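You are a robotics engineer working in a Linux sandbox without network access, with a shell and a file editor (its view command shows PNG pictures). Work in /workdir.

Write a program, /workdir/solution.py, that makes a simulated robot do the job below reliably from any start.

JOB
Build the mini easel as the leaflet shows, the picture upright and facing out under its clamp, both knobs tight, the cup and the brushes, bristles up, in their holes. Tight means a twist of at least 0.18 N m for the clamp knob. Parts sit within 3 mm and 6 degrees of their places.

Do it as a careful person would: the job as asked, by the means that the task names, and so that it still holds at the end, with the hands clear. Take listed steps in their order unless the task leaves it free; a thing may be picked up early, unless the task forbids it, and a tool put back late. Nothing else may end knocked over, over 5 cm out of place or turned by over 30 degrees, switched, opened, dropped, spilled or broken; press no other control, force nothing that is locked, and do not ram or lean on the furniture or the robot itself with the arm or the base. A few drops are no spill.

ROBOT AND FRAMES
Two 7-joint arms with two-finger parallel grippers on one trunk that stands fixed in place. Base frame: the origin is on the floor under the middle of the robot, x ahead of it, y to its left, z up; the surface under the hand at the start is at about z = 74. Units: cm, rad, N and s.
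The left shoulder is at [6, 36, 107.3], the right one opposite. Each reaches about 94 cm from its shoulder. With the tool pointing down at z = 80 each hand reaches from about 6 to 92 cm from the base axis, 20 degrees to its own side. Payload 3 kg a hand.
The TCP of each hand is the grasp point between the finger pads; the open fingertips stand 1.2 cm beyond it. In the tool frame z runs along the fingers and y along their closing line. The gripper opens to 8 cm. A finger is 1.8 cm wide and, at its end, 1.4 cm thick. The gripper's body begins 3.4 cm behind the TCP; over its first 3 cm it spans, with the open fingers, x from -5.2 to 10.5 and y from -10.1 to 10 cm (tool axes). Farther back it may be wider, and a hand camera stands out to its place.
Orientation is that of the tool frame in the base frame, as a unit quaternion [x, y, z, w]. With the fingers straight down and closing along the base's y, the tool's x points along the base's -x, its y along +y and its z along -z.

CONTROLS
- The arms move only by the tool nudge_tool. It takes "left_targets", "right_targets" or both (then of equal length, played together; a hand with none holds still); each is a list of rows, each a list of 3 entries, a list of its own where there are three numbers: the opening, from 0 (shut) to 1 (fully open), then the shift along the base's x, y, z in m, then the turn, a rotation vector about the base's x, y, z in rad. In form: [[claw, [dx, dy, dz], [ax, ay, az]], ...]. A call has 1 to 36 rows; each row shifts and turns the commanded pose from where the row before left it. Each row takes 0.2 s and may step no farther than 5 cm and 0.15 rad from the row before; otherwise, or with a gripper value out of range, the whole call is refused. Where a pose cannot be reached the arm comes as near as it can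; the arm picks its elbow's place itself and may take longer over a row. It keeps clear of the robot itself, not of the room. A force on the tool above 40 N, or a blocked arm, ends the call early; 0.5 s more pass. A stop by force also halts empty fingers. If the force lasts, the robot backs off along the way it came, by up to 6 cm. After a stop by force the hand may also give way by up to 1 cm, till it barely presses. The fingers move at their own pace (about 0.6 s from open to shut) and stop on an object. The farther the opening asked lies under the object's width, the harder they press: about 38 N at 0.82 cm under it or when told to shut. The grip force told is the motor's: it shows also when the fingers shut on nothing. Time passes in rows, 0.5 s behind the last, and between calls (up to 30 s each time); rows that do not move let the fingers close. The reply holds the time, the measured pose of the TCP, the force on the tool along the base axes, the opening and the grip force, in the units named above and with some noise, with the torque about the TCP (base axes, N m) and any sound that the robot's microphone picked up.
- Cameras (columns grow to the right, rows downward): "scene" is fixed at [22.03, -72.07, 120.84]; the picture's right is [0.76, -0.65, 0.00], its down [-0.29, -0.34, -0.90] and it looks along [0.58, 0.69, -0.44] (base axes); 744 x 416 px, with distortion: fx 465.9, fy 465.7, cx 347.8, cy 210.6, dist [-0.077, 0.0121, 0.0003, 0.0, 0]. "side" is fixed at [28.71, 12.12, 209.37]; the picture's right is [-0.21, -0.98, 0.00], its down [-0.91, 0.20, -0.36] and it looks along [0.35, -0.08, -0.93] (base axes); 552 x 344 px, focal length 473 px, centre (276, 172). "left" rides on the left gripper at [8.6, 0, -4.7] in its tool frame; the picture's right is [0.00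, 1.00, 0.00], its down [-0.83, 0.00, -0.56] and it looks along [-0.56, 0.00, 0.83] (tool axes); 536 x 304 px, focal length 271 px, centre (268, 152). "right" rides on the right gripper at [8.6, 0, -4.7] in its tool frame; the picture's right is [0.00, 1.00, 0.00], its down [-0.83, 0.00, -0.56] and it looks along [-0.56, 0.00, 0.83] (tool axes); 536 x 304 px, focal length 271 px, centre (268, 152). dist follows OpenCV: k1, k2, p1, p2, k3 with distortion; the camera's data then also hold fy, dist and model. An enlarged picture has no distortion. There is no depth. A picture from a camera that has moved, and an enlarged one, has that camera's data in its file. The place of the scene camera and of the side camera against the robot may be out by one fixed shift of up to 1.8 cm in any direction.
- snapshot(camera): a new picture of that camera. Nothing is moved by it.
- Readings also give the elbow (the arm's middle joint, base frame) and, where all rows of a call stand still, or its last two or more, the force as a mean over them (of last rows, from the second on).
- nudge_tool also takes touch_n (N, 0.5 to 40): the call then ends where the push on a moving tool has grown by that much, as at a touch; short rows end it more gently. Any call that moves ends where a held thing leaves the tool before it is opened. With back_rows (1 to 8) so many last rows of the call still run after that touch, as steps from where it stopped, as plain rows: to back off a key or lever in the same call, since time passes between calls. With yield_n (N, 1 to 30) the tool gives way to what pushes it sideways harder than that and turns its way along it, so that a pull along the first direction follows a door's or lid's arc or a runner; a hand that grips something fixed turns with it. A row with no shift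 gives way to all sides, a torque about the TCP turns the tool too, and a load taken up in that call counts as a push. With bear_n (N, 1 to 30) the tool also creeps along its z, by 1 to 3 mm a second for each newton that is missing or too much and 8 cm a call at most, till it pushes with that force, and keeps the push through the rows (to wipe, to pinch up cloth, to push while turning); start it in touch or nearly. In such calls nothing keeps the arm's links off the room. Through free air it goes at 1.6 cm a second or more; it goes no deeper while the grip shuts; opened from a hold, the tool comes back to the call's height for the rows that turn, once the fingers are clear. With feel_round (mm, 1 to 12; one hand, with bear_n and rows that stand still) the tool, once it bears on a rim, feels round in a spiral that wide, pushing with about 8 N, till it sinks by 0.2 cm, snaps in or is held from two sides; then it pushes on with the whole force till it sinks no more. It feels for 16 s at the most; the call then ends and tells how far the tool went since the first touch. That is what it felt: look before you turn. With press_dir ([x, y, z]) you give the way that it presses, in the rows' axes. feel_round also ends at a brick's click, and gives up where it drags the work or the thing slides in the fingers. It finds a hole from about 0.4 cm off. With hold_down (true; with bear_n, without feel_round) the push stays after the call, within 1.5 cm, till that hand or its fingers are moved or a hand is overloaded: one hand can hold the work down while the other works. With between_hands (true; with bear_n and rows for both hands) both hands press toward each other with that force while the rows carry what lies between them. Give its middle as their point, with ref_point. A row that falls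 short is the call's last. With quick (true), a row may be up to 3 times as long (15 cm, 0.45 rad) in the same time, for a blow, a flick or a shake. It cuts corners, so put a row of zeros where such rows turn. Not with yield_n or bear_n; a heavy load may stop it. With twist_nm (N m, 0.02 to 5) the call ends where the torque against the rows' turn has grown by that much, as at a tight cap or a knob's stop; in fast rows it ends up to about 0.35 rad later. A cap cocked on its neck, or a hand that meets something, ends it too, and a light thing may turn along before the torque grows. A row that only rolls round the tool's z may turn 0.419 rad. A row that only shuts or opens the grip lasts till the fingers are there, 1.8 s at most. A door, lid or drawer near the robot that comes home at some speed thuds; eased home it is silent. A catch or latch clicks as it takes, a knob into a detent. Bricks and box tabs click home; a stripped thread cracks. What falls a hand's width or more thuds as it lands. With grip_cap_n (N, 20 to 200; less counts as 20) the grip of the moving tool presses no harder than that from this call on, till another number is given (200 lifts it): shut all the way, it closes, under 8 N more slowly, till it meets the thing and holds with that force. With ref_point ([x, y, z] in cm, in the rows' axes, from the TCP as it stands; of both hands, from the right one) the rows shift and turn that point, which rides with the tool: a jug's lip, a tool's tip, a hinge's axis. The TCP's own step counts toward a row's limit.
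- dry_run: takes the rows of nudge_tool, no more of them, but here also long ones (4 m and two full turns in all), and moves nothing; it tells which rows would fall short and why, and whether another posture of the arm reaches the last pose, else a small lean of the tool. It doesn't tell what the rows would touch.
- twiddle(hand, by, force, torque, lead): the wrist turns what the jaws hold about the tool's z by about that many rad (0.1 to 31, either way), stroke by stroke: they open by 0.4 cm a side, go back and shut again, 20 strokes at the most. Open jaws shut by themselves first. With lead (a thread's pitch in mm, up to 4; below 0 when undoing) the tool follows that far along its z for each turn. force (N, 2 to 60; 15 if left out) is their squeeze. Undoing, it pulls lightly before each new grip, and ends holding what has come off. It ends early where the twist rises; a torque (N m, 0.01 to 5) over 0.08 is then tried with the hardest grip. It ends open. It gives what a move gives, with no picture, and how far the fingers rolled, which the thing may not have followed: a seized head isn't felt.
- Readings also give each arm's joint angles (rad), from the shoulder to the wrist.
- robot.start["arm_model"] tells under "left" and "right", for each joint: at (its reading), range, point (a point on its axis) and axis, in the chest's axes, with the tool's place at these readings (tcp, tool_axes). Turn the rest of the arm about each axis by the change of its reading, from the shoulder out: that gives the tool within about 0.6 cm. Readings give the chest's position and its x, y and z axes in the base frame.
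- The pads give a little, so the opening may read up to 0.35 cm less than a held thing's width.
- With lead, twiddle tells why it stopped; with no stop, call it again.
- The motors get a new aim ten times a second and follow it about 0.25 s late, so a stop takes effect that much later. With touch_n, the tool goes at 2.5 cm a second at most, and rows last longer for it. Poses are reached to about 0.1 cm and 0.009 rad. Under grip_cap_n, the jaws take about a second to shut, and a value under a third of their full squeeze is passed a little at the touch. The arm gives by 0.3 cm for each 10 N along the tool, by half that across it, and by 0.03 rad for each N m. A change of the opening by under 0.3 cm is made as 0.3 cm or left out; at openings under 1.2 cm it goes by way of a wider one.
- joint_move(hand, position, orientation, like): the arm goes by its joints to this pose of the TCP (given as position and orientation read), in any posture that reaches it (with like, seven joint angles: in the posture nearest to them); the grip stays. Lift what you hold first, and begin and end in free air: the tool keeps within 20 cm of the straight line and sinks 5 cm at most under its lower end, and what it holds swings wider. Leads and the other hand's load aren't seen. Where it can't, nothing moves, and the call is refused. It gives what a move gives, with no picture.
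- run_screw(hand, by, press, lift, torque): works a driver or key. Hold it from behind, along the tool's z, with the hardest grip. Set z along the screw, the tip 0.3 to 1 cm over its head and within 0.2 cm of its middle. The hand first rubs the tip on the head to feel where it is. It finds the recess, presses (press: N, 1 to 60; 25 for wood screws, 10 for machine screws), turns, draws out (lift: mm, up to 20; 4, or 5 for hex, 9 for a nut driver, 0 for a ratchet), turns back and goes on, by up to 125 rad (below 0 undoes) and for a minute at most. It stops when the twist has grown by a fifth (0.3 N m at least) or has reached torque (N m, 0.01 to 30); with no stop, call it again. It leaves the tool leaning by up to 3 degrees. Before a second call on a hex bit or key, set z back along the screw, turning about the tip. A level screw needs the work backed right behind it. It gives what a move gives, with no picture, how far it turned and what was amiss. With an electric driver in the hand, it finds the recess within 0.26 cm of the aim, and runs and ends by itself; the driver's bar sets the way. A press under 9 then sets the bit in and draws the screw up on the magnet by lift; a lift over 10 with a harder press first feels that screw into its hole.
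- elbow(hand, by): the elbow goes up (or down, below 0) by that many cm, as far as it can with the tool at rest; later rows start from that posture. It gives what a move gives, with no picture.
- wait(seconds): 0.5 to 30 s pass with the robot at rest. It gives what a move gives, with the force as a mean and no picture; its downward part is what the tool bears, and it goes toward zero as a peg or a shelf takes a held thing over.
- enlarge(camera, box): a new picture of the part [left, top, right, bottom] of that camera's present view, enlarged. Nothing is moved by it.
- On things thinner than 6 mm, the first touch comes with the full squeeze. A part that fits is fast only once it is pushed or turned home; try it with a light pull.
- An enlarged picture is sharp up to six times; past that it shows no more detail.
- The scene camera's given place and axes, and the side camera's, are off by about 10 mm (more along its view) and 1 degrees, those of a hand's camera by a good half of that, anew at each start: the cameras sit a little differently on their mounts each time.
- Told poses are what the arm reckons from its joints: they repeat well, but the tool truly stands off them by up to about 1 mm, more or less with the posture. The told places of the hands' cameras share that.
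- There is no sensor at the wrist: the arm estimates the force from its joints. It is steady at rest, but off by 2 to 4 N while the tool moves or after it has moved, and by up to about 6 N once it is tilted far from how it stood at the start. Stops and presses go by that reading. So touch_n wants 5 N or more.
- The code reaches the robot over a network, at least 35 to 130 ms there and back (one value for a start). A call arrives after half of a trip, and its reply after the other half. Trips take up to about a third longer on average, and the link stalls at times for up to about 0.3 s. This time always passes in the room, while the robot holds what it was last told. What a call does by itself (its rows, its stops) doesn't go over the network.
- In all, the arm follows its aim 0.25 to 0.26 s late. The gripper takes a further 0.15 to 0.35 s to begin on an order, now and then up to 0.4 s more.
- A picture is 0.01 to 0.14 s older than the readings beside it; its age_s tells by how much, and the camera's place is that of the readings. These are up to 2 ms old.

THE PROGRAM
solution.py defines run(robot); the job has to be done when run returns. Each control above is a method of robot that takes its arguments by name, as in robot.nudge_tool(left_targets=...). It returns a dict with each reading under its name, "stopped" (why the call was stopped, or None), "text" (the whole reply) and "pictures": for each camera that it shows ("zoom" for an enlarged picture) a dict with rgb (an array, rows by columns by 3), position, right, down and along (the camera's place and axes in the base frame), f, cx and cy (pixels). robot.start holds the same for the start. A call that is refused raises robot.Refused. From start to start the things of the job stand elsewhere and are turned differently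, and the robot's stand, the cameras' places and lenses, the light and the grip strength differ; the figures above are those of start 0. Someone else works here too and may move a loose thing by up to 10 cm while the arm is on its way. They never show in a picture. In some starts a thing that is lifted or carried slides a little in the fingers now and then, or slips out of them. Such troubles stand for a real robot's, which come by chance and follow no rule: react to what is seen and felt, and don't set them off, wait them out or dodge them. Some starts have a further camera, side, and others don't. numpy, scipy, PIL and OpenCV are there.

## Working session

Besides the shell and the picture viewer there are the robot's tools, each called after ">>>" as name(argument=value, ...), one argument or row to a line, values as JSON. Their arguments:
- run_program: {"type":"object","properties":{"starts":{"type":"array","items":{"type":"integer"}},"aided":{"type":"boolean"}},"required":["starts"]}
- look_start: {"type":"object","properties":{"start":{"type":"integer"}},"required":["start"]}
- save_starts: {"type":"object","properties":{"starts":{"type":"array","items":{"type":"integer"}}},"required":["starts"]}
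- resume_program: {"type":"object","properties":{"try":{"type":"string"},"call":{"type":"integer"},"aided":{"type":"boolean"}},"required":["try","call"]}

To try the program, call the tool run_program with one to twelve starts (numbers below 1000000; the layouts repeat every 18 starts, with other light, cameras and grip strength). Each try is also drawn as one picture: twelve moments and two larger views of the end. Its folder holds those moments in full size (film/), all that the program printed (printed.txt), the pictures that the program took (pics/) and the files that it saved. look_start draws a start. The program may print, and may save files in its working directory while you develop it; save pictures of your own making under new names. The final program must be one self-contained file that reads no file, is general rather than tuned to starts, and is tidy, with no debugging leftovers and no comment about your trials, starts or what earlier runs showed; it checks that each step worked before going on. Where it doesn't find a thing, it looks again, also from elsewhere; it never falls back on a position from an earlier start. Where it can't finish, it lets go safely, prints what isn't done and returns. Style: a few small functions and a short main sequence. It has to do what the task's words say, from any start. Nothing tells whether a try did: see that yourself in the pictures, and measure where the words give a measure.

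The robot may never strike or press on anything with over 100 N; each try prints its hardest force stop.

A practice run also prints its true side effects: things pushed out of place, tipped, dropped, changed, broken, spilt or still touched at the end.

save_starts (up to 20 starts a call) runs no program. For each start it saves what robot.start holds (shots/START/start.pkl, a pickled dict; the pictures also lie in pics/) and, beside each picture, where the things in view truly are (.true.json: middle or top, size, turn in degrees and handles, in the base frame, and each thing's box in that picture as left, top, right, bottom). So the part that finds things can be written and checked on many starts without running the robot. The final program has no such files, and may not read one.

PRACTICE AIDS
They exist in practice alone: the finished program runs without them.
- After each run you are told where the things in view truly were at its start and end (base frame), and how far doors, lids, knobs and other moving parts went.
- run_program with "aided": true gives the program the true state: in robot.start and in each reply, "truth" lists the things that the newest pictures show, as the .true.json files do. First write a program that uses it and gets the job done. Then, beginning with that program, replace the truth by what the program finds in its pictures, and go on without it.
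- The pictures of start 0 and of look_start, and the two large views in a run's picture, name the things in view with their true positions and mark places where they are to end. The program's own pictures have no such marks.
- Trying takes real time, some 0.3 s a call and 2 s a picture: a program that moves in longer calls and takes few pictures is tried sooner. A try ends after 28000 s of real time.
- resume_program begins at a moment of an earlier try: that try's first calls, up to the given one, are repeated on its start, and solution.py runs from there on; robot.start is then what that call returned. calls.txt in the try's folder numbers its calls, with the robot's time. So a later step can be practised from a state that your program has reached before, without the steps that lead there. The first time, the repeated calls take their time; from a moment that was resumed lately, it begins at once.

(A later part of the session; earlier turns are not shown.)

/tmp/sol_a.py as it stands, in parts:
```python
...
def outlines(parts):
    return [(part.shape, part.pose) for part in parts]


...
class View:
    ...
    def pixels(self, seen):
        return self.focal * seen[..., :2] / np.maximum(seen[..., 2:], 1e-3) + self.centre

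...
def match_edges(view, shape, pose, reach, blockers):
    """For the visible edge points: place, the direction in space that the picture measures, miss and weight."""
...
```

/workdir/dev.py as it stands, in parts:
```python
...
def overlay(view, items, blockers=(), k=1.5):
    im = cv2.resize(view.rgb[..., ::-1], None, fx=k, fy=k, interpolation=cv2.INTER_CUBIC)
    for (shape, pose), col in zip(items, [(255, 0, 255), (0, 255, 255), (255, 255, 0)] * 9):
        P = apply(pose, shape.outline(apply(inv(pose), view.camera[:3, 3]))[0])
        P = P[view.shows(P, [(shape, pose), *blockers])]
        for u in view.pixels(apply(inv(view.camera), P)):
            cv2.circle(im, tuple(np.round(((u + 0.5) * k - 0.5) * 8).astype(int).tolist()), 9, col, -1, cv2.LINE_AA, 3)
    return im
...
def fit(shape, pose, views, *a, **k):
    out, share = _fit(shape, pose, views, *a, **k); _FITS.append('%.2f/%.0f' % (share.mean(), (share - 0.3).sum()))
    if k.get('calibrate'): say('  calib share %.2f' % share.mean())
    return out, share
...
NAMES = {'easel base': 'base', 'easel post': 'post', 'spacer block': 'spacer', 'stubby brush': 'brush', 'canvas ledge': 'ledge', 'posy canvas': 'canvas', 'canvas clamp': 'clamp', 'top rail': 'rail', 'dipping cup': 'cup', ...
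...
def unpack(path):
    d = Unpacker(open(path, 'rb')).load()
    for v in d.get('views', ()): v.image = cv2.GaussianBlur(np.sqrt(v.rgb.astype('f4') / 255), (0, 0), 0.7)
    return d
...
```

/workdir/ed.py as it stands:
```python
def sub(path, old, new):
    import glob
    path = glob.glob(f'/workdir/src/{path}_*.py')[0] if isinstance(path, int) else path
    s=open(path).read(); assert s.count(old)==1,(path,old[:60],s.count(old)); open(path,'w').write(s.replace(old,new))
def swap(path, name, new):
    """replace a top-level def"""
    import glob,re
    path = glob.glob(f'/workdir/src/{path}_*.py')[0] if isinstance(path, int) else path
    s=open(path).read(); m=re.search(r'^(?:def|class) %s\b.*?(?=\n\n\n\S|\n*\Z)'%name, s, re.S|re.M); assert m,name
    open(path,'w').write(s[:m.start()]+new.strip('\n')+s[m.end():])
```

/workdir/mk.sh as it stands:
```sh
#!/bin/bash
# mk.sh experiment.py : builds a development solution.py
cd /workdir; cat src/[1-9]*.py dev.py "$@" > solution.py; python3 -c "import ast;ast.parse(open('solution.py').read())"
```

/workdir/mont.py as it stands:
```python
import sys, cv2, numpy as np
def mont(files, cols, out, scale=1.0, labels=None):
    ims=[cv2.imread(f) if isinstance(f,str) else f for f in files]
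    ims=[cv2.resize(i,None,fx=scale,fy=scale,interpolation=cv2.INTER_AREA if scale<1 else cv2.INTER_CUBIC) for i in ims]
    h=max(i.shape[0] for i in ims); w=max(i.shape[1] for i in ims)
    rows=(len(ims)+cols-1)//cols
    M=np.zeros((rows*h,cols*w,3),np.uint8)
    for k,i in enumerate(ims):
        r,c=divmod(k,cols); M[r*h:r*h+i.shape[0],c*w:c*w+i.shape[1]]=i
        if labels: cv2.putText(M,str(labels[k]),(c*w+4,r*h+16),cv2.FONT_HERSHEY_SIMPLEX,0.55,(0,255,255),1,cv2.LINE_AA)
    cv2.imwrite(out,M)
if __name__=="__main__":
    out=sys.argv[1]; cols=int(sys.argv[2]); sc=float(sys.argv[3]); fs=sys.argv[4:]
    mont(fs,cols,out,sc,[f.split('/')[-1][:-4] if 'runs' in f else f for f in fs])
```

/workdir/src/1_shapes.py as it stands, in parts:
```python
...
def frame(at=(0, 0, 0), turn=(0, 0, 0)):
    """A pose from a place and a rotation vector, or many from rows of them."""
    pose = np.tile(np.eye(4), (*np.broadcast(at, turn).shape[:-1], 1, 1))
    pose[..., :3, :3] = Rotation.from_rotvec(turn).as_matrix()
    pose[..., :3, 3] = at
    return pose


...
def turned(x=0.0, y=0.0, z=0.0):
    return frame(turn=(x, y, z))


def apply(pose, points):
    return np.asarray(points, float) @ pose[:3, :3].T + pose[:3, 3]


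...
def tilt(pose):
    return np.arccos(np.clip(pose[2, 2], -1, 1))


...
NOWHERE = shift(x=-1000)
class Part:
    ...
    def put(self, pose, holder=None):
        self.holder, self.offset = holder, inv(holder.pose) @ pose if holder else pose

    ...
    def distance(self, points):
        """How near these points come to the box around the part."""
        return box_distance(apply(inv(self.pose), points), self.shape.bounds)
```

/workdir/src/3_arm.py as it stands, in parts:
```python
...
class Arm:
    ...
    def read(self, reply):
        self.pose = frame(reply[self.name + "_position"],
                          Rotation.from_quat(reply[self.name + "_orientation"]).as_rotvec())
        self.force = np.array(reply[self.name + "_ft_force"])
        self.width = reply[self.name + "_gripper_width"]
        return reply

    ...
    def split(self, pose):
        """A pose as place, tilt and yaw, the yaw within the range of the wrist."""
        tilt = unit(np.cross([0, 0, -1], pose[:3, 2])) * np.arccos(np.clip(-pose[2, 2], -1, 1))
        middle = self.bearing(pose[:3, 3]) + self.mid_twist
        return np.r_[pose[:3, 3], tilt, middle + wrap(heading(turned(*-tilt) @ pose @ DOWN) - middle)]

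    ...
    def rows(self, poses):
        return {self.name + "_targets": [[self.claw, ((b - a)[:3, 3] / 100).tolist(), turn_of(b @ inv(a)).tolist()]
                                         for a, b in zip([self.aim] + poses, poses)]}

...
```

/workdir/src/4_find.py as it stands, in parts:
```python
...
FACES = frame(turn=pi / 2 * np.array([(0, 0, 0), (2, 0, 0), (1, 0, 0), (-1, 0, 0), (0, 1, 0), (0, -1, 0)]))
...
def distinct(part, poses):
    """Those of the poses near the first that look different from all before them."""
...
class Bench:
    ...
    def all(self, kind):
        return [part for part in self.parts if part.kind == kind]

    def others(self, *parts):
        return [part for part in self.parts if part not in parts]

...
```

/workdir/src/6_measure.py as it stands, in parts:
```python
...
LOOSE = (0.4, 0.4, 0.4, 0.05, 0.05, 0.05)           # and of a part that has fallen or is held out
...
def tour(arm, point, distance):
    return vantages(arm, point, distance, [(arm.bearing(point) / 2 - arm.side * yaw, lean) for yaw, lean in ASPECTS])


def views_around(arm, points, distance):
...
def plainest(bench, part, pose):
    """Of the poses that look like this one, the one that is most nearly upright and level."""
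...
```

```bash
cd /workdir; ls runs/042*/ | head -100
```

```text
runs/042_start14/:
c1474.pkl
c284.pkl
c629.pkl
c810.pkl
c919.pkl
calls.txt
film
film.png
fit001_ledge.jpg
fit002_ledge.jpg
fit003_clamp.jpg
fit004_clamp.jpg
fit005_knob.jpg
fit006_knob.jpg
fit007_cup.jpg
fit008_cup.jpg
fit009_base.jpg
fit010_base.jpg
fit011_post.jpg
fit012_post.jpg
fit013_post.jpg
fit014_post.jpg
fit015_base.jpg
fit016_base.jpg
fit017_post.jpg
fit018_base.jpg
fit019_base.jpg
fit020_post.jpg
fit021_base.jpg
fit022_base.jpg
fit023_post.jpg
fit024_post.jpg
fit025_post.jpg
fit026_base.jpg
fit027_base.jpg
fit028_post.jpg
fit029_post.jpg
fit030_post.jpg
fit031_post.jpg
fit032_post.jpg
fit033_post.jpg
fit034_post.jpg
fit035_post.jpg
fit036_base.jpg
fit037_base.jpg
fit038_post.jpg
fit039_spacer.jpg
fit040_spacer.jpg
fit041_base.jpg
fit042_post.jpg
fit043_base.jpg
fit044_post.jpg
fit045_spacer.jpg
fit046_spacer.jpg
fit047_spacer.jpg
fit048_spacer.jpg
h1012.pkl
h1130.pkl
h1154.pkl
h1276.pkl
h1300.pkl
h1535.pkl
h1559.pkl
h1659.pkl
h1726.pkl
h1801.pkl
h1913.pkl
h345.pkl
h372.pkl
h698.pkl
h725.pkl
h871.pkl
h898.pkl
h988.pkl
i0372_cup.jpg
i0395_post.jpg
i0725_cup.jpg
i0748_post.jpg
i0898_cup.jpg
i0902_post.jpg
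i1012.pkl
i1012_cup.jpg
i1032.pkl
i1032_post.jpg
i1059.pkl
i1059_post.jpg
i1083.pkl
i1083_post.jpg
i1154.pkl
i1154_cup.jpg
i1174.pkl
i1174_post.jpg
i1201.pkl
i1201_post.jpg
i1225.pkl
i1225_post.jpg
i1300.pkl
i1300_cup.jpg
i1316.pkl
```

```bash
cd /workdir && cat off.py; ls runs/042_start*/i*.jpg | tr '\n' ' ' | sed 's#runs/042_##g'; echo; grep -h INSPECT runs/042_start14/log.txt | cut -c1-220 | head -30; grep -h INSPECT runs/042_start8/log.txt | cut -c1-220 | head
```

```text
import os, json; _cwd=os.getcwd(); os.makedirs('/tmp/o',exist_ok=True); os.chdir('/tmp/o')
exec(open(os.environ.get('SOL','/workdir/solution.py')).read()); os.chdir(_cwd)
def picture(path):
    p=json.load(open(path+'.json')); p=p.get('camera',p) if 'position' not in p else p
    p['rgb']=cv2.imread(path+'.png')[...,::-1].copy(); return p
class Rb:
    def __init__(s,n): s.start=pickle.load(open(f'/workdir/shots/{n}/start.pkl','rb'))
start14/i0372_cup.jpg start14/i0395_post.jpg start14/i0725_cup.jpg start14/i0748_post.jpg start14/i0898_cup.jpg start14/i0902_post.jpg start14/i1012_cup.jpg start14/i1032_post.jpg start14/i1059_post.jpg start14/i1083_post.jpg start14/i1154_cup.jpg start14/i1174_post.jpg start14/i1201_post.jpg start14/i1225_post.jpg start14/i1300_cup.jpg start14/i1316_post.jpg start14/i1343_post.jpg start14/i1367_post.jpg start14/i1559_cup.jpg start14/i1583_spacer.jpg start14/i1686_cup.jpg start14/i1706_cup.jpg start14/i1726_cup.jpg start14/i1750_spacer.jpg start14/i1828_cup.jpg start14/i1848_cup.jpg start14/i1868_cup.jpg start14/i1940_cup.jpg start14/i1960_cup.jpg start14/i1980_cup.jpg start15/i0307_knob.jpg start15/i0331_post.jpg start15/i0469_post.jpg start15/i0623_spacer.jpg start15/i0647_spacer.jpg start15/i0749_spacer.jpg start15/i0892_ledge.jpg start15/i0915_ledge.jpg start15/i0930_ledge.jpg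 start15/i1006_ledge.jpg start15/i1026_ledge.jpg start15/i1168_clamp.jpg start15/i1344_knob.jpg start15/i1364_knob.jpg start15/i1388_knob.jpg start3/i0374_spacer.jpg start3/i0659_rail.jpg start3/i0752_rail.jpg start3/i0980_knob.jpg start3/i1004_knob.jpg start3/i1102_knob.jpg start3/i1203_knob.jpg start3/i1344_knob.jpg start3/i1371_knob.jpg start3/i1395_knob.jpg start3/i1470_knob.jpg start3/i1494_knob.jpg start3/i1518_knob.jpg start3/i1591_knob.jpg start3/i1615_knob.jpg start3/i1639_knob.jpg start8/i0327_post.jpg start8/i0426_post.jpg start8/i0453_post.jpg start8/i0476_post.jpg start8/i0553_post.jpg start8/i0573_post.jpg start8/i0597_post.jpg start8/i0673_post.jpg start8/i0697_post.jpg 
[372] INSPECT 12 guesses 6 views [58.07 28.02 76.77] -> cup at [57.96 27.98 76.4 ] tilt 0 [([57.9, 28.0, 76.4], 0)] fits ['0.94/707', '0.94/705', '0.94/705', '0.94/704', '0.92/499']
[395] INSPECT 30 guesses 5 views [71.64 -9.87 78.13] -> post at [71.45 -9.85 77.58] tilt 76 [([73.4, -9.8, 77.0], 104)] fits ['0.63/365', '0.63/361', '0.63/361', '0.63/359', '0.62/357']
[725] INSPECT 30 guesses 6 views [57.78 27.98 77.05] -> cup at [57.95 27.98 76.4 ] tilt 0 [([57.9, 28.0, 76.4], 0)] fits ['0.93/692', '0.93/692', '0.93/691', '0.92/688', '0.92/688']
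[748] INSPECT 30 guesses 5 views [72.66 -9.84 76.22] -> post at [74.18 -9.71 75.63] tilt 95 [([74.1, -9.7, 75.5], 95)] fits ['0.72/344', '0.71/348', '0.70/347', '0.70/347', '0.69/370']
[898] INSPECT 30 guesses 6 views [58.02 27.9  77.02] -> cup at [57.95 27.97 76.4 ] tilt 0 [([57.9, 28.0, 76.4], 0)] fits ['0.89/652', '0.89/649', '0.89/649', '0.89/649', '0.89/648']
[902] INSPECT 30 guesses 1 views [79.03 -0.24 75.14] -> post at [77.71  0.52 75.29] tilt 90 [([79.5, -0.2, 74.8], 90)] fits ['0.75/95', '0.69/81', '0.69/81', '0.66/78', '0.66/78']
[1012] INSPECT 27 guesses 6 views [57.9  27.85 77.27] -> cup at [57.96 27.99 76.4 ] tilt 0 [([57.9, 28.0, 76.4], 0)] fits ['0.92/683', '0.92/682', '0.92/681', '0.92/679', '0.91/676']
[1032] INSPECT 30 guesses 5 views [56.94 -3.59 74.69] -> post at [-1000.       0.      11.36] tilt 0 [([25.9, -18.0, 0.8], 90), ([62.4, -10.0, 86.8], 11)] fits ['0.24/-14', '0.24/-12', '0.22/-15', '0.20/-22', '0.18/-21']
[1059] INSPECT 30 guesses 6 views [ 61.43 -28.82  76.41] -> post at [-1000.       0.      11.36] tilt 0 [([25.9, -18.0, 0.8], 90), ([62.4, -10.0, 86.8], 11)] fits ['0.34/46', '0.34/45', '0.33/20', '0.29/-8', '0.24/-42']
[1083] INSPECT 30 guesses 6 views [ 61.82 -10.13  85.03] -> post at [-1000.       0.      11.36] tilt 0 [([25.9, -18.0, 0.8], 90), ([62.4, -10.0, 86.8], 11)] fits ['0.55/125', '0.54/148', '0.54/148', '0.54/147', '0.54/14
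[1154] INSPECT 11 guesses 6 views [57.92 27.99 76.89] -> cup at [57.95 27.99 76.4 ] tilt 0 [([57.9, 28.0, 76.4], 0)] fits ['0.93/691', '0.93/691', '0.93/689', '0.92/687', '0.92/686']
[1174] INSPECT 30 guesses 5 views [57.03 -3.47 74.86] -> post at [-1000.       0.      11.36] tilt 0 [([25.9, -18.0, 0.8], 90), ([62.4, -10.0, 86.8], 11)] fits ['0.31/1', '0.25/-12', '0.23/-14', '0.19/-19', '0.18/-20']
[1201] INSPECT 30 guesses 6 views [ 61.95 -27.96  76.06] -> post at [-1000.       0.      11.36] tilt 0 [([25.9, -18.0, 0.8], 90), ([62.4, -10.0, 86.8], 11)] fits ['0.44/66', '0.43/62', '0.41/90', '0.41/90', '0.40/51']
[1225] INSPECT 30 guesses 6 views [ 62.08 -10.23  84.87] -> post at [-1000.       0.      11.36] tilt 0 [([25.9, -18.0, 0.8], 90), ([62.4, -10.0, 86.8], 11)] fits ['0.56/162', '0.55/162', '0.55/162', '0.55/162', '0.50/13
[1300] INSPECT 15 guesses 6 views [57.9  28.07 76.89] -> cup at [57.94 27.98 76.4 ] tilt 0 [([57.9, 28.0, 76.4], 0)] fits ['0.93/700', '0.93/699', '0.93/698', '0.93/696', '0.92/689']
[1316] INSPECT 30 guesses 4 views [60.35 -3.86 75.77] -> post at [-1000.       0.      11.36] tilt 0 [([25.9, -18.0, 0.8], 90), ([62.4, -10.0, 86.8], 11)] fits ['0.32/4', '0.30/1', '0.30/-1', '0.26/-6', '0.26/-6']
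[1343] INSPECT 30 guesses 6 views [ 62.2  -27.9   75.71] -> post at [-1000.       0.      11.36] tilt 0 [([25.9, -18.0, 0.8], 90), ([62.4, -10.0, 86.8], 11)] fits ['0.50/100', '0.34/18', '0.33/28', '0.27/-28', '0.24/-33'
[1367] INSPECT 30 guesses 6 views [61.99 -9.89 84.87] -> post at [62.34 -9.96 86.23] tilt 10 [([62.4, -10.0, 86.8], 11)] fits ['0.59/152', '0.57/133', '0.55/155', '0.55/155', '0.55/152']
[1559] INSPECT 23 guesses 6 views [57.98 28.   76.97] -> cup at [57.96 27.99 76.4 ] tilt 0 [([57.9, 28.0, 76.4], 0)] fits ['0.88/644', '0.88/643', '0.88/640', '0.88/639', '0.88/637']
[1583] INSPECT 7 guesses 6 views [46.46 14.68 76.1 ] -> spacer at [46.52 14.67 75.63] tilt 90 [([46.4, 14.7, 75.5], 90)] fits ['0.77/592', '0.77/591', '0.77/591', '0.77/591', '0.77/590']
[1686] INSPECT 30 guesses 6 views [ 62.85 -26.41  75.89] -> cup at [-1000.      0.      2.4] tilt 0 [([57.9, 28.0, 76.4], 0)] fits ['0.15/-113', '0.11/-117', '0.07/-151', '0.06/-165', '0.06/-149']
[1706] INSPECT 30 guesses 5 views [ 73.45 -39.51  76.15] -> cup at [-1000.      0.      2.4] tilt 0 [([57.9, 28.0, 76.4], 0)] fits ['0.28/-12', '0.23/-38', '0.23/-35', '0.21/-53', '0.13/-92']
[1726] INSPECT 30 guesses 5 views [ 73.99 -40.    76.04] -> cup at [-1000.      0.      2.4] tilt 0 [([57.9, 28.0, 76.4], 0)] fits ['0.32/8', '0.31/4', '0.28/-12', '0.27/-19', '0.26/-23']
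[1750] INSPECT 17 guesses 6 views [ 49.74 -47.78  75.63] -> spacer at [ 49.88 -47.83  75.1 ] tilt 0 [([49.8, -47.8, 75.1], 0)] fits ['0.73/517', '0.73/517', '0.73/516', '0.73/516', '0.73/513']
[1828] INSPECT 30 guesses 6 views [ 62.75 -25.96  76.39] -> cup at [-1000.      0.      2.4] tilt 0 [([57.9, 28.0, 76.4], 0)] fits ['0.22/-55', '0.19/-82', '0.18/-90', '0.17/-92', '0.17/-91']
[1848] INSPECT 30 guesses 5 views [ 73.45 -38.6   76.7 ] -> cup at [-1000.      0.      2.4] tilt 0 [([57.9, 28.0, 76.4], 0)] fits ['0.29/-5', '0.27/-12', '0.26/-17', '0.23/-35', '0.18/-53']
[1868] INSPECT 30 guesses 5 views [ 73.72 -40.96  75.98] -> cup at [-1000.      0.      2.4] tilt 0 [([57.9, 28.0, 76.4], 0)] fits ['0.33/13', '0.30/-1', '0.26/-24', '0.25/-28', '0.22/-43']
[1940] INSPECT 30 guesses 6 views [ 59.97 -33.91  76.04] -> cup at [-1000.      0.      2.4] tilt 0 [([57.9, 28.0, 76.4], 0)] fits ['0.16/-119', '0.13/-120', '0.12/-120', '0.09/-150', '0.09/-144']
[1960] INSPECT 30 guesses 5 views [ 73.5  -39.56  75.81] -> cup at [-1000.      0.      2.4] tilt 0 [([57.9, 28.0, 76.4], 0)] fits ['0.26/-25', '0.22/-43', '0.22/-43', '0.22/-41', '0.21/-42']
[1980] INSPECT 30 guesses 5 views [ 73.16 -41.17  75.9 ] -> cup at [-1000.      0.      2.4] tilt 0 [([57.9, 28.0, 76.4], 0)] fits ['0.34/21', '0.28/-11', '0.27/-17', '0.26/-21', '0.24/-33']
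[327] INSPECT 30 guesses 2 views [72.84 -2.04 76.09] -> post at [72.84 -1.8  75.53] tilt 86 [([74.4, -3.1, 75.5], 94)] fits ['0.71/189', '0.71/188', '0.70/187', '0.60/131', '0.60/130']
[426] INSPECT 9 guesses 6 views [56.34 16.87 76.4 ] -> post at [-1000.       0.      11.36] tilt 0 [([57.6, 15.7, 76.0], 90), ([62.7, -10.0, 86.8], 11)] fits ['0.47/200', '0.47/200', '0.47/200', '0.46/192', '0.45/168']
[453] INSPECT 9 guesses 6 views [59.35 -8.38 81.72] -> post at [-1000.       0.      11.36] tilt 0 [([57.6, 15.7, 76.0], 90), ([62.7, -10.0, 86.8], 11)] fits ['0.27/-24', '0.19/-105', '0.18/-109', '0.17/-99', '0.14/-126'
[476] INSPECT 30 guesses 5 views [77.23 15.78 80.54] -> post at [-1000.       0.      11.36] tilt 0 [([57.6, 15.7, 76.0], 90), ([62.7, -10.0, 86.8], 11)] fits ['0.25/-23', '0.24/-26', '0.24/-23', '0.21/-32', '0.14/-56']
[553] INSPECT 11 guesses 6 views [56.3  17.07 76.07] -> post at [-1000.       0.      11.36] tilt 0 [([57.6, 15.7, 76.0], 90), ([62.7, -10.0, 86.8], 11)] fits ['0.51/225', '0.51/224', '0.49/215', '0.48/216', '0.48/215']
[573] INSPECT 30 guesses 5 views [75.7  16.41 80.54] -> post at [-1000.       0.      11.36] tilt 0 [([57.6, 15.7, 76.0], 90), ([62.7, -10.0, 86.8], 11)] fits ['0.24/-42', '0.17/-65', '0.15/-73', '0.14/-74', '0.13/-74']
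[597] INSPECT 11 guesses 6 views [62.43  1.9  75.95] -> post at [-1000.       0.      11.36] tilt 0 [([57.6, 15.7, 76.0], 90), ([62.7, -10.0, 86.8], 11)] fits ['0.30/2', '0.25/-45', '0.23/-43', '0.21/-59', '0.20/-50']
[673] INSPECT 30 guesses 6 views [56.98 -1.84 77.15] -> post at [-1000.       0.      11.36] tilt 0 [([57.6, 15.7, 76.0], 90), ([62.7, -10.0, 86.8], 11)] fits ['0.25/-16', '0.21/-35', '0.20/-50', '0.19/-44', '0.16/-34']
[697] INSPECT 30 guesses 6 views [56.36 16.94 76.67] -> post at [56.07 17.19 75.9 ] tilt 90 [([57.6, 15.7, 76.0], 90)] fits ['0.61/354', '0.53/248', '0.53/247', '0.53/247', '0.53/246']
```

```bash
cd /workdir && python3 mont.py view/a.png 3 0.8 runs/042_start14/i0395_post.jpg runs/042_start14/i0748_post.jpg runs/042_start8/i0426_post.jpg && echo ok
```

```text
ok
```

View /workdir/view/a.png

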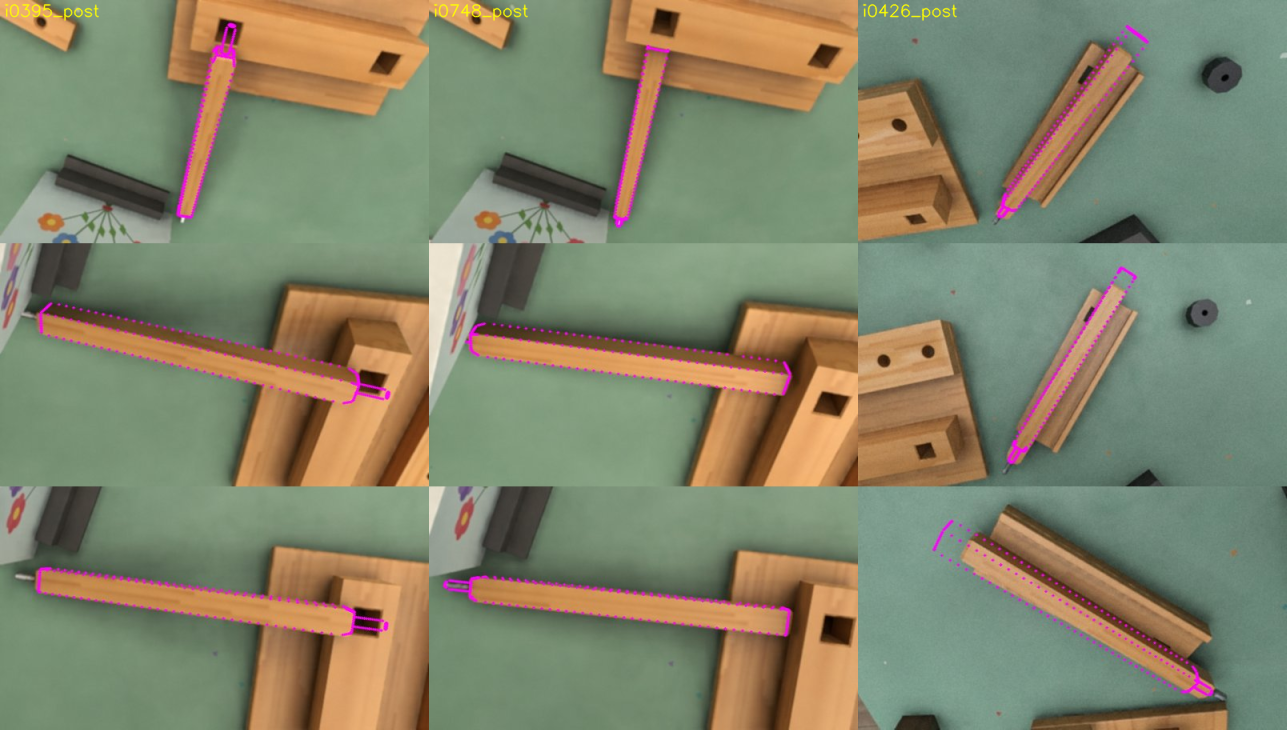

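```bash
cd /workdir && cat ed.py && python3 - <<'E'
from ed import *
swap(6,'inspect','''def look_alikes(part, pose):
    """Poses that fill nearly the same room: turned over or end for end, and slid lengthwise."""
    size, middle = np.ptp(part.shape.bounds, axis=1), part.shape.middle
    slides = np.outer((0, -1, 1, -2, 2), size == size.max()) if size.max() > 10 else [(0, 0, 0)]
    turns = [face @ turned(z=turn) for face in FACES for turn in (0, pi) if norm(abs(face[:3, :3]) @ size - size) < 2.5]
    return distinct(part, [pose @ frame(middle + slide) @ turn @ frame(-middle) for slide in slides for turn in turns])


def identify(bench, part, guesses, views):
    """Puts a lost part at the pose near these guesses whose edges show best, if they show well enough."""
    around, fits = outlines(bench.others(part)), []
    alike = [other for other in bench.others(part) if other.kind == part.kind]
    for _ in range(3):
        fits += [fit(part.shape, pose, views, np.multiply(LOOSE, 3), 1.0, pose @ frame(part.shape.middle), around)
                 for pose in guesses]
        fits.sort(key=lambda entry: -(entry[1] - 0.4).sum())
        guesses = look_alikes(part, fits[0][0])
    pose, match = fits[0]
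    if match.sum() > 0.55 * (len(match) + 20) and all(other.distance(apply(pose, [part.shape.middle])) > 0.3 for other in alike):
        part.put(plainest(bench, part, pose))


def inspect(bench, part, guesses):
    """Looks from close by at the place where a lost part may be."""
    middle = apply(guesses[0], part.shape.middle)
    arm = max(bench.arms, key=lambda arm: len(tour(arm, middle, 30)) + bench.dice.random())
    identify(bench, part, guesses, views_around(arm, apply(guesses[0], part.shape.skin), 30))''')
E
cat > t13.py <<'E'
# offline identify: t13.py runs/NNN/iCALL.pkl ...
exec(open('off.py').read())
for path in sys.argv[1:]:
    d=unpack(path); b,part,views=d['bench'],d['part'],d['views']; part.put(NOWHERE); _FITS.clear(); t0=time.time()
    ts=[t for t in d['truth'] if NAMES.get(t['name'])==part.kind]; g=apply(d['guesses'][0],part.shape.middle)
    t=min(ts,key=lambda t:norm(g-t['centre']))
    if os.environ.get('NEAR') and norm(g-t['centre'])>5: continue
    identify(b,part,d['guesses'],views)
    best=sorted(set(_FITS),key=lambda f:-float(f.split('/')[1]))[:1]
    print(path[9:],part.kind,len(views),'views; guess off %.1f'%norm(g-t['centre']),'->','none' if part.offset is NOWHERE else 'off %.2f tilt %.0f'%(norm(part.middle-t['centre']),np.degrees(tilt(part.pose))),'true tilt',t['tilt'],*best,len(_FITS),'fits %.0fs'%(time.time()-t0),flush=True)
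    if part.offset is not NOWHERE: cv2.imwrite('view/i.png',np.vstack([overlay(v,[(part.shape,part.pose)],outlines(b.others(part)),1) for v in views[:3]]))
E
./mk.sh x0.py; export OMP_NUM_THREADS=1
(NEAR=1 python3 t13.py $(ls runs/042_start{8,15}/i*.pkl) > /tmp/a.txt 2>&1 &  NEAR=1 python3 t13.py $(ls runs/042_start3/i*.pkl) runs/042_start14/i{372,395,748,902,1083,1367,1583,1750}.pkl > /tmp/b.txt 2>&1; wait); cat /tmp/a.txt /tmp/b.txt
```

```text
def sub(path, old, new):
    import glob
    path = glob.glob(f'/workdir/src/{path}_*.py')[0] if isinstance(path, int) else path
    s=open(path).read(); assert s.count(old)==1,(path,old[:60],s.count(old)); open(path,'w').write(s.replace(old,new))
def swap(path, name, new):
    """replace a top-level def"""
    import glob,re
    path = glob.glob(f'/workdir/src/{path}_*.py')[0] if isinstance(path, int) else path
    s=open(path).read(); m=re.search(r'^(?:def|class) %s\b.*?(?=\n\n\n\S|\n*\Z)'%name, s, re.S|re.M); assert m,name
    open(path,'w').write(s[:m.start()]+new.strip('\n')+s[m.end():])
start15/i1026.pkl ledge 5 views; guess off 1.8 -> off 0.13 tilt 9 true tilt 10 0.90/644 70 fits 14s
start15/i1168.pkl clamp 6 views; guess off 0.3 -> off 0.08 tilt 0 true tilt 0 0.92/921 70 fits 20s
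start15/i1344.pkl knob 6 views; guess off 0.8 -> off 0.19 tilt 0 true tilt 0 0.92/336 21 fits 4s
start15/i307.pkl knob 6 views; guess off 0.4 -> off 0.14 tilt 90 true tilt 90 0.92/460 28 fits 5s
start15/i331.pkl post 6 views; guess off 0.8 -> off 0.15 tilt 90 true tilt 90 0.85/653 50 fits 11s
start15/i469.pkl post 2 views; guess off 1.8 -> off 0.38 tilt 94 true tilt 94 0.83/214 50 fits 4s
start15/i647.pkl spacer 6 views; guess off 0.2 -> off 0.09 tilt 9 true tilt 10 0.84/477 42 fits 8s
start15/i749.pkl spacer 6 views; guess off 0.5 -> off 0.17 tilt 0 true tilt 0 0.79/590 21 fits 5s
start15/i915.pkl ledge 5 views; guess off 1.8 -> none true tilt 10 0.53/268 70 fits 13s
start15/i930.pkl ledge 3 views; guess off 2.8 -> off 7.38 tilt 179 true tilt 10 0.50/77 70 fits 8s
start8/i327.pkl post 2 views; guess off 2.0 -> off 0.13 tilt 94 true tilt 94 0.79/211 50 fits 4s
start8/i426.pkl post 6 views; guess off 1.8 -> off 0.14 tilt 90 true tilt 90 0.75/492 29 fits 6s
start8/i553.pkl post 6 views; guess off 1.9 -> off 0.15 tilt 90 true tilt 90 0.82/561 31 fits 6s
start8/i697.pkl post 6 views; guess off 1.9 -> off 0.15 tilt 90 true tilt 90 0.81/558 50 fits 10s
start3/i1004.pkl knob 6 views; guess off 0.4 -> off 0.08 tilt 180 true tilt 180 0.88/483 37 fits 7s
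start3/i1102.pkl knob 6 views; guess off 0.5 -> off 0.09 tilt 90 true tilt 90 0.83/383 28 fits 5s
start3/i1203.pkl knob 6 views; guess off 0.7 -> off 0.06 tilt 0 true tilt 0 0.93/344 30 fits 5s
Traceback (most recent call last):
  File "/workdir/t13.py", line 6, in <module>
    t=min(ts,key=lambda t:norm(g-t['centre']))
ValueError: min() iterable argument is empty
```

```bash
cd /workdir && python3 - <<'E'
from ed import *
sub('t13.py',"    t=min(ts","    if not ts: continue\n    t=min(ts")
sub('t13.py',"best=sorted(set(_FITS),key=lambda f:-float(f.split('/')[1]))[:1]","best=[max(_FITS,key=lambda f:(m:=float(f.split('/')[0]),s:=float(f.split('/')[1]),s*(m-.4)/(m-.3+1e-9) if m>.31 else -1)[2])]")
E
export OMP_NUM_THREADS=1
(python3 t13.py runs/042_start14/i{372,395,748,902,1083,1367,1583,1750,1343,1059,1032,1316}.pkl > /tmp/a.txt 2>&1 &  python3 t13.py runs/042_start3/i{374,659,752,980}.pkl runs/042_start15/i{623,892,930,1006,1364,1388}.pkl runs/042_start8/i{453,476,597}.pkl > /tmp/b.txt 2>&1; wait); cat /tmp/a.txt /tmp/b.txt
```

```text
start14/i372.pkl cup 6 views; guess off 0.4 -> off 0.06 tilt 0 true tilt 0 0.94/705 24 fits 5s
start14/i395.pkl post 5 views; guess off 2.1 -> off 0.14 tilt 104 true tilt 104 0.74/417 50 fits 9s
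start14/i748.pkl post 5 views; guess off 1.6 -> off 1.97 tilt 85 true tilt 95 0.73/362 50 fits 8s
start14/i902.pkl post 1 views; guess off 0.6 -> off 0.59 tilt 90 true tilt 90 0.94/133 50 fits 2s
start14/i1083.pkl post 6 views; guess off 1.9 -> none true tilt 11 0.58/244 50 fits 10s
start14/i1367.pkl post 6 views; guess off 2.0 -> none true tilt 11 0.64/251 50 fits 10s
start14/i1583.pkl spacer 6 views; guess off 0.6 -> off 0.17 tilt 90 true tilt 90 0.77/596 19 fits 5s
start14/i1750.pkl spacer 6 views; guess off 0.5 -> off 0.09 tilt 0 true tilt 0 0.74/528 29 fits 7s
start14/i1343.pkl post 6 views; guess off 21.1 -> none true tilt 11 0.48/123 50 fits 10s
start14/i1059.pkl post 6 views; guess off 21.5 -> none true tilt 11 0.47/91 50 fits 10s
start14/i1032.pkl post 5 views; guess off 14.8 -> none true tilt 11 0.17/-24 50 fits 7s
start14/i1316.pkl post 4 views; guess off 12.8 -> none true tilt 11 0.31/5 50 fits 6s
start3/i374.pkl spacer 6 views; guess off 0.4 -> off 0.07 tilt 0 true tilt 0 0.79/621 26 fits 6s
start3/i659.pkl rail 6 views; guess off 0.6 -> off 0.07 tilt 0 true tilt 0 0.90/691 70 fits 14s
start3/i752.pkl rail 4 views; guess off 0.7 -> off 0.05 tilt 0 true tilt 180 0.89/456 70 fits 10s
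start3/i980.pkl knob 6 views; guess off 16.6 -> none true tilt 180 0.00/-0 42 fits 2s
start15/i623.pkl spacer 6 views; guess off 9.6 -> none true tilt 0 0.41/26 42 fits 7s
start15/i892.pkl ledge 6 views; guess off 28.4 -> none true tilt 10 0.09/-302 70 fits 16s
start15/i930.pkl ledge 3 views; guess off 2.8 -> off 7.38 tilt 179 true tilt 10 0.64/72 70 fits 8s
start15/i1006.pkl ledge 6 views; guess off 30.2 -> none true tilt 10 0.13/-187 70 fits 16s
start15/i1364.pkl knob 5 views; guess off 33.1 -> none true tilt 0 0.43/73 38 fits 6s
start15/i1388.pkl knob 6 views; guess off 33.5 -> off 34.05 tilt 116 true tilt 0 0.79/53 42 fits 6s
start8/i453.pkl post 6 views; guess off 6.3 -> none true tilt 11 0.15/-174 29 fits 5s
start8/i476.pkl post 5 views; guess off 20.2 -> none true tilt 90 0.08/-130 50 fits 6s
start8/i597.pkl post 6 views; guess off 14.6 -> none true tilt 90 0.45/63 31 fits 5s
```

```bash
cd /workdir && cat > /tmp/t.py <<'E'
exec(open('off.py').read())
d=unpack('runs/042_start14/i748.pkl'); b,part,views=d['bench'],d['part'],d['views']
right=part.pose; part.put(NOWHERE); identify(b,part,d['guesses'],views); wrong=part.pose
around=outlines(b.others(part)); rows=[]
for pose in (right,wrong):
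    p,m=fit(part.shape,pose,views,np.multiply(LOOSE,3),0.5,pose@frame(part.shape.middle),around); print(m.mean(),(m-.4).sum(),len(m))
    ims=[]
    for v in views:
        r=match_edges(v,part.shape,p,0.06,around); P,_,miss,w=r; w=w*(abs(miss)<2); z=apply(inv(p),P)[:,2]
        print('  ',[ '%d:%.2f'%(s.sum(),w[s].mean() if s.any() else 0) for s in (z<0.3,(z>=.3)&(z<20.05),(z>=20.05)&(z<20.75),z>=20.75)])
        im=cv2.resize(v.rgb[...,::-1],None,fx=2,fy=2,interpolation=cv2.INTER_CUBIC)
        for u,ww in zip(v.pixels(apply(inv(v.camera),P)),w): cv2.circle(im,tuple(np.round((u+.5)*2).astype(int).tolist()),1,(0,int(255*ww),int(255*(1-ww))),-1)
        cs=[]
        for zz in (0,21):
            u=(v.pixels(apply(inv(v.camera),apply(right,[(0,0,zz)])))[0]*2).astype(int); pad=cv2.copyMakeBorder(im,200,200,200,200,0); cs.append(pad[u[1]+120:u[1]+280,u[0]+100:u[0]+300])
        ims.append(np.vstack(cs))
    rows.append(np.hstack(ims))
cv2.imwrite('view/a.png',np.vstack(rows))
E
python3 /tmp/t.py
```

```text
0.6890869 271.7417 940
   ['21:0.34', '107:0.95', '27:0.78', '26:0.65']
   ['26:0.08', '107:0.93', '36:0.25', '4:0.81']
   ['28:0.39', '107:0.65', '38:0.61', '39:0.62']
   ['26:0.49', '96:0.89', '0:0.00', '24:0.29']
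   ['52:0.93', '108:0.65', '37:0.54', '31:0.54']
0.69931394 256.81128 858
   ['28:1.00', '108:0.99', '12:0.33', '0:0.00']
   ['26:0.15', '108:0.95', '36:0.59', '8:0.37']
   ['28:0.40', '108:0.69', '39:0.15', '8:0.00']
   ['0:0.00', '96:0.94', '36:0.54', '5:0.00']
   ['27:0.48', '108:0.69', '71:0.59', '6:0.00']
```

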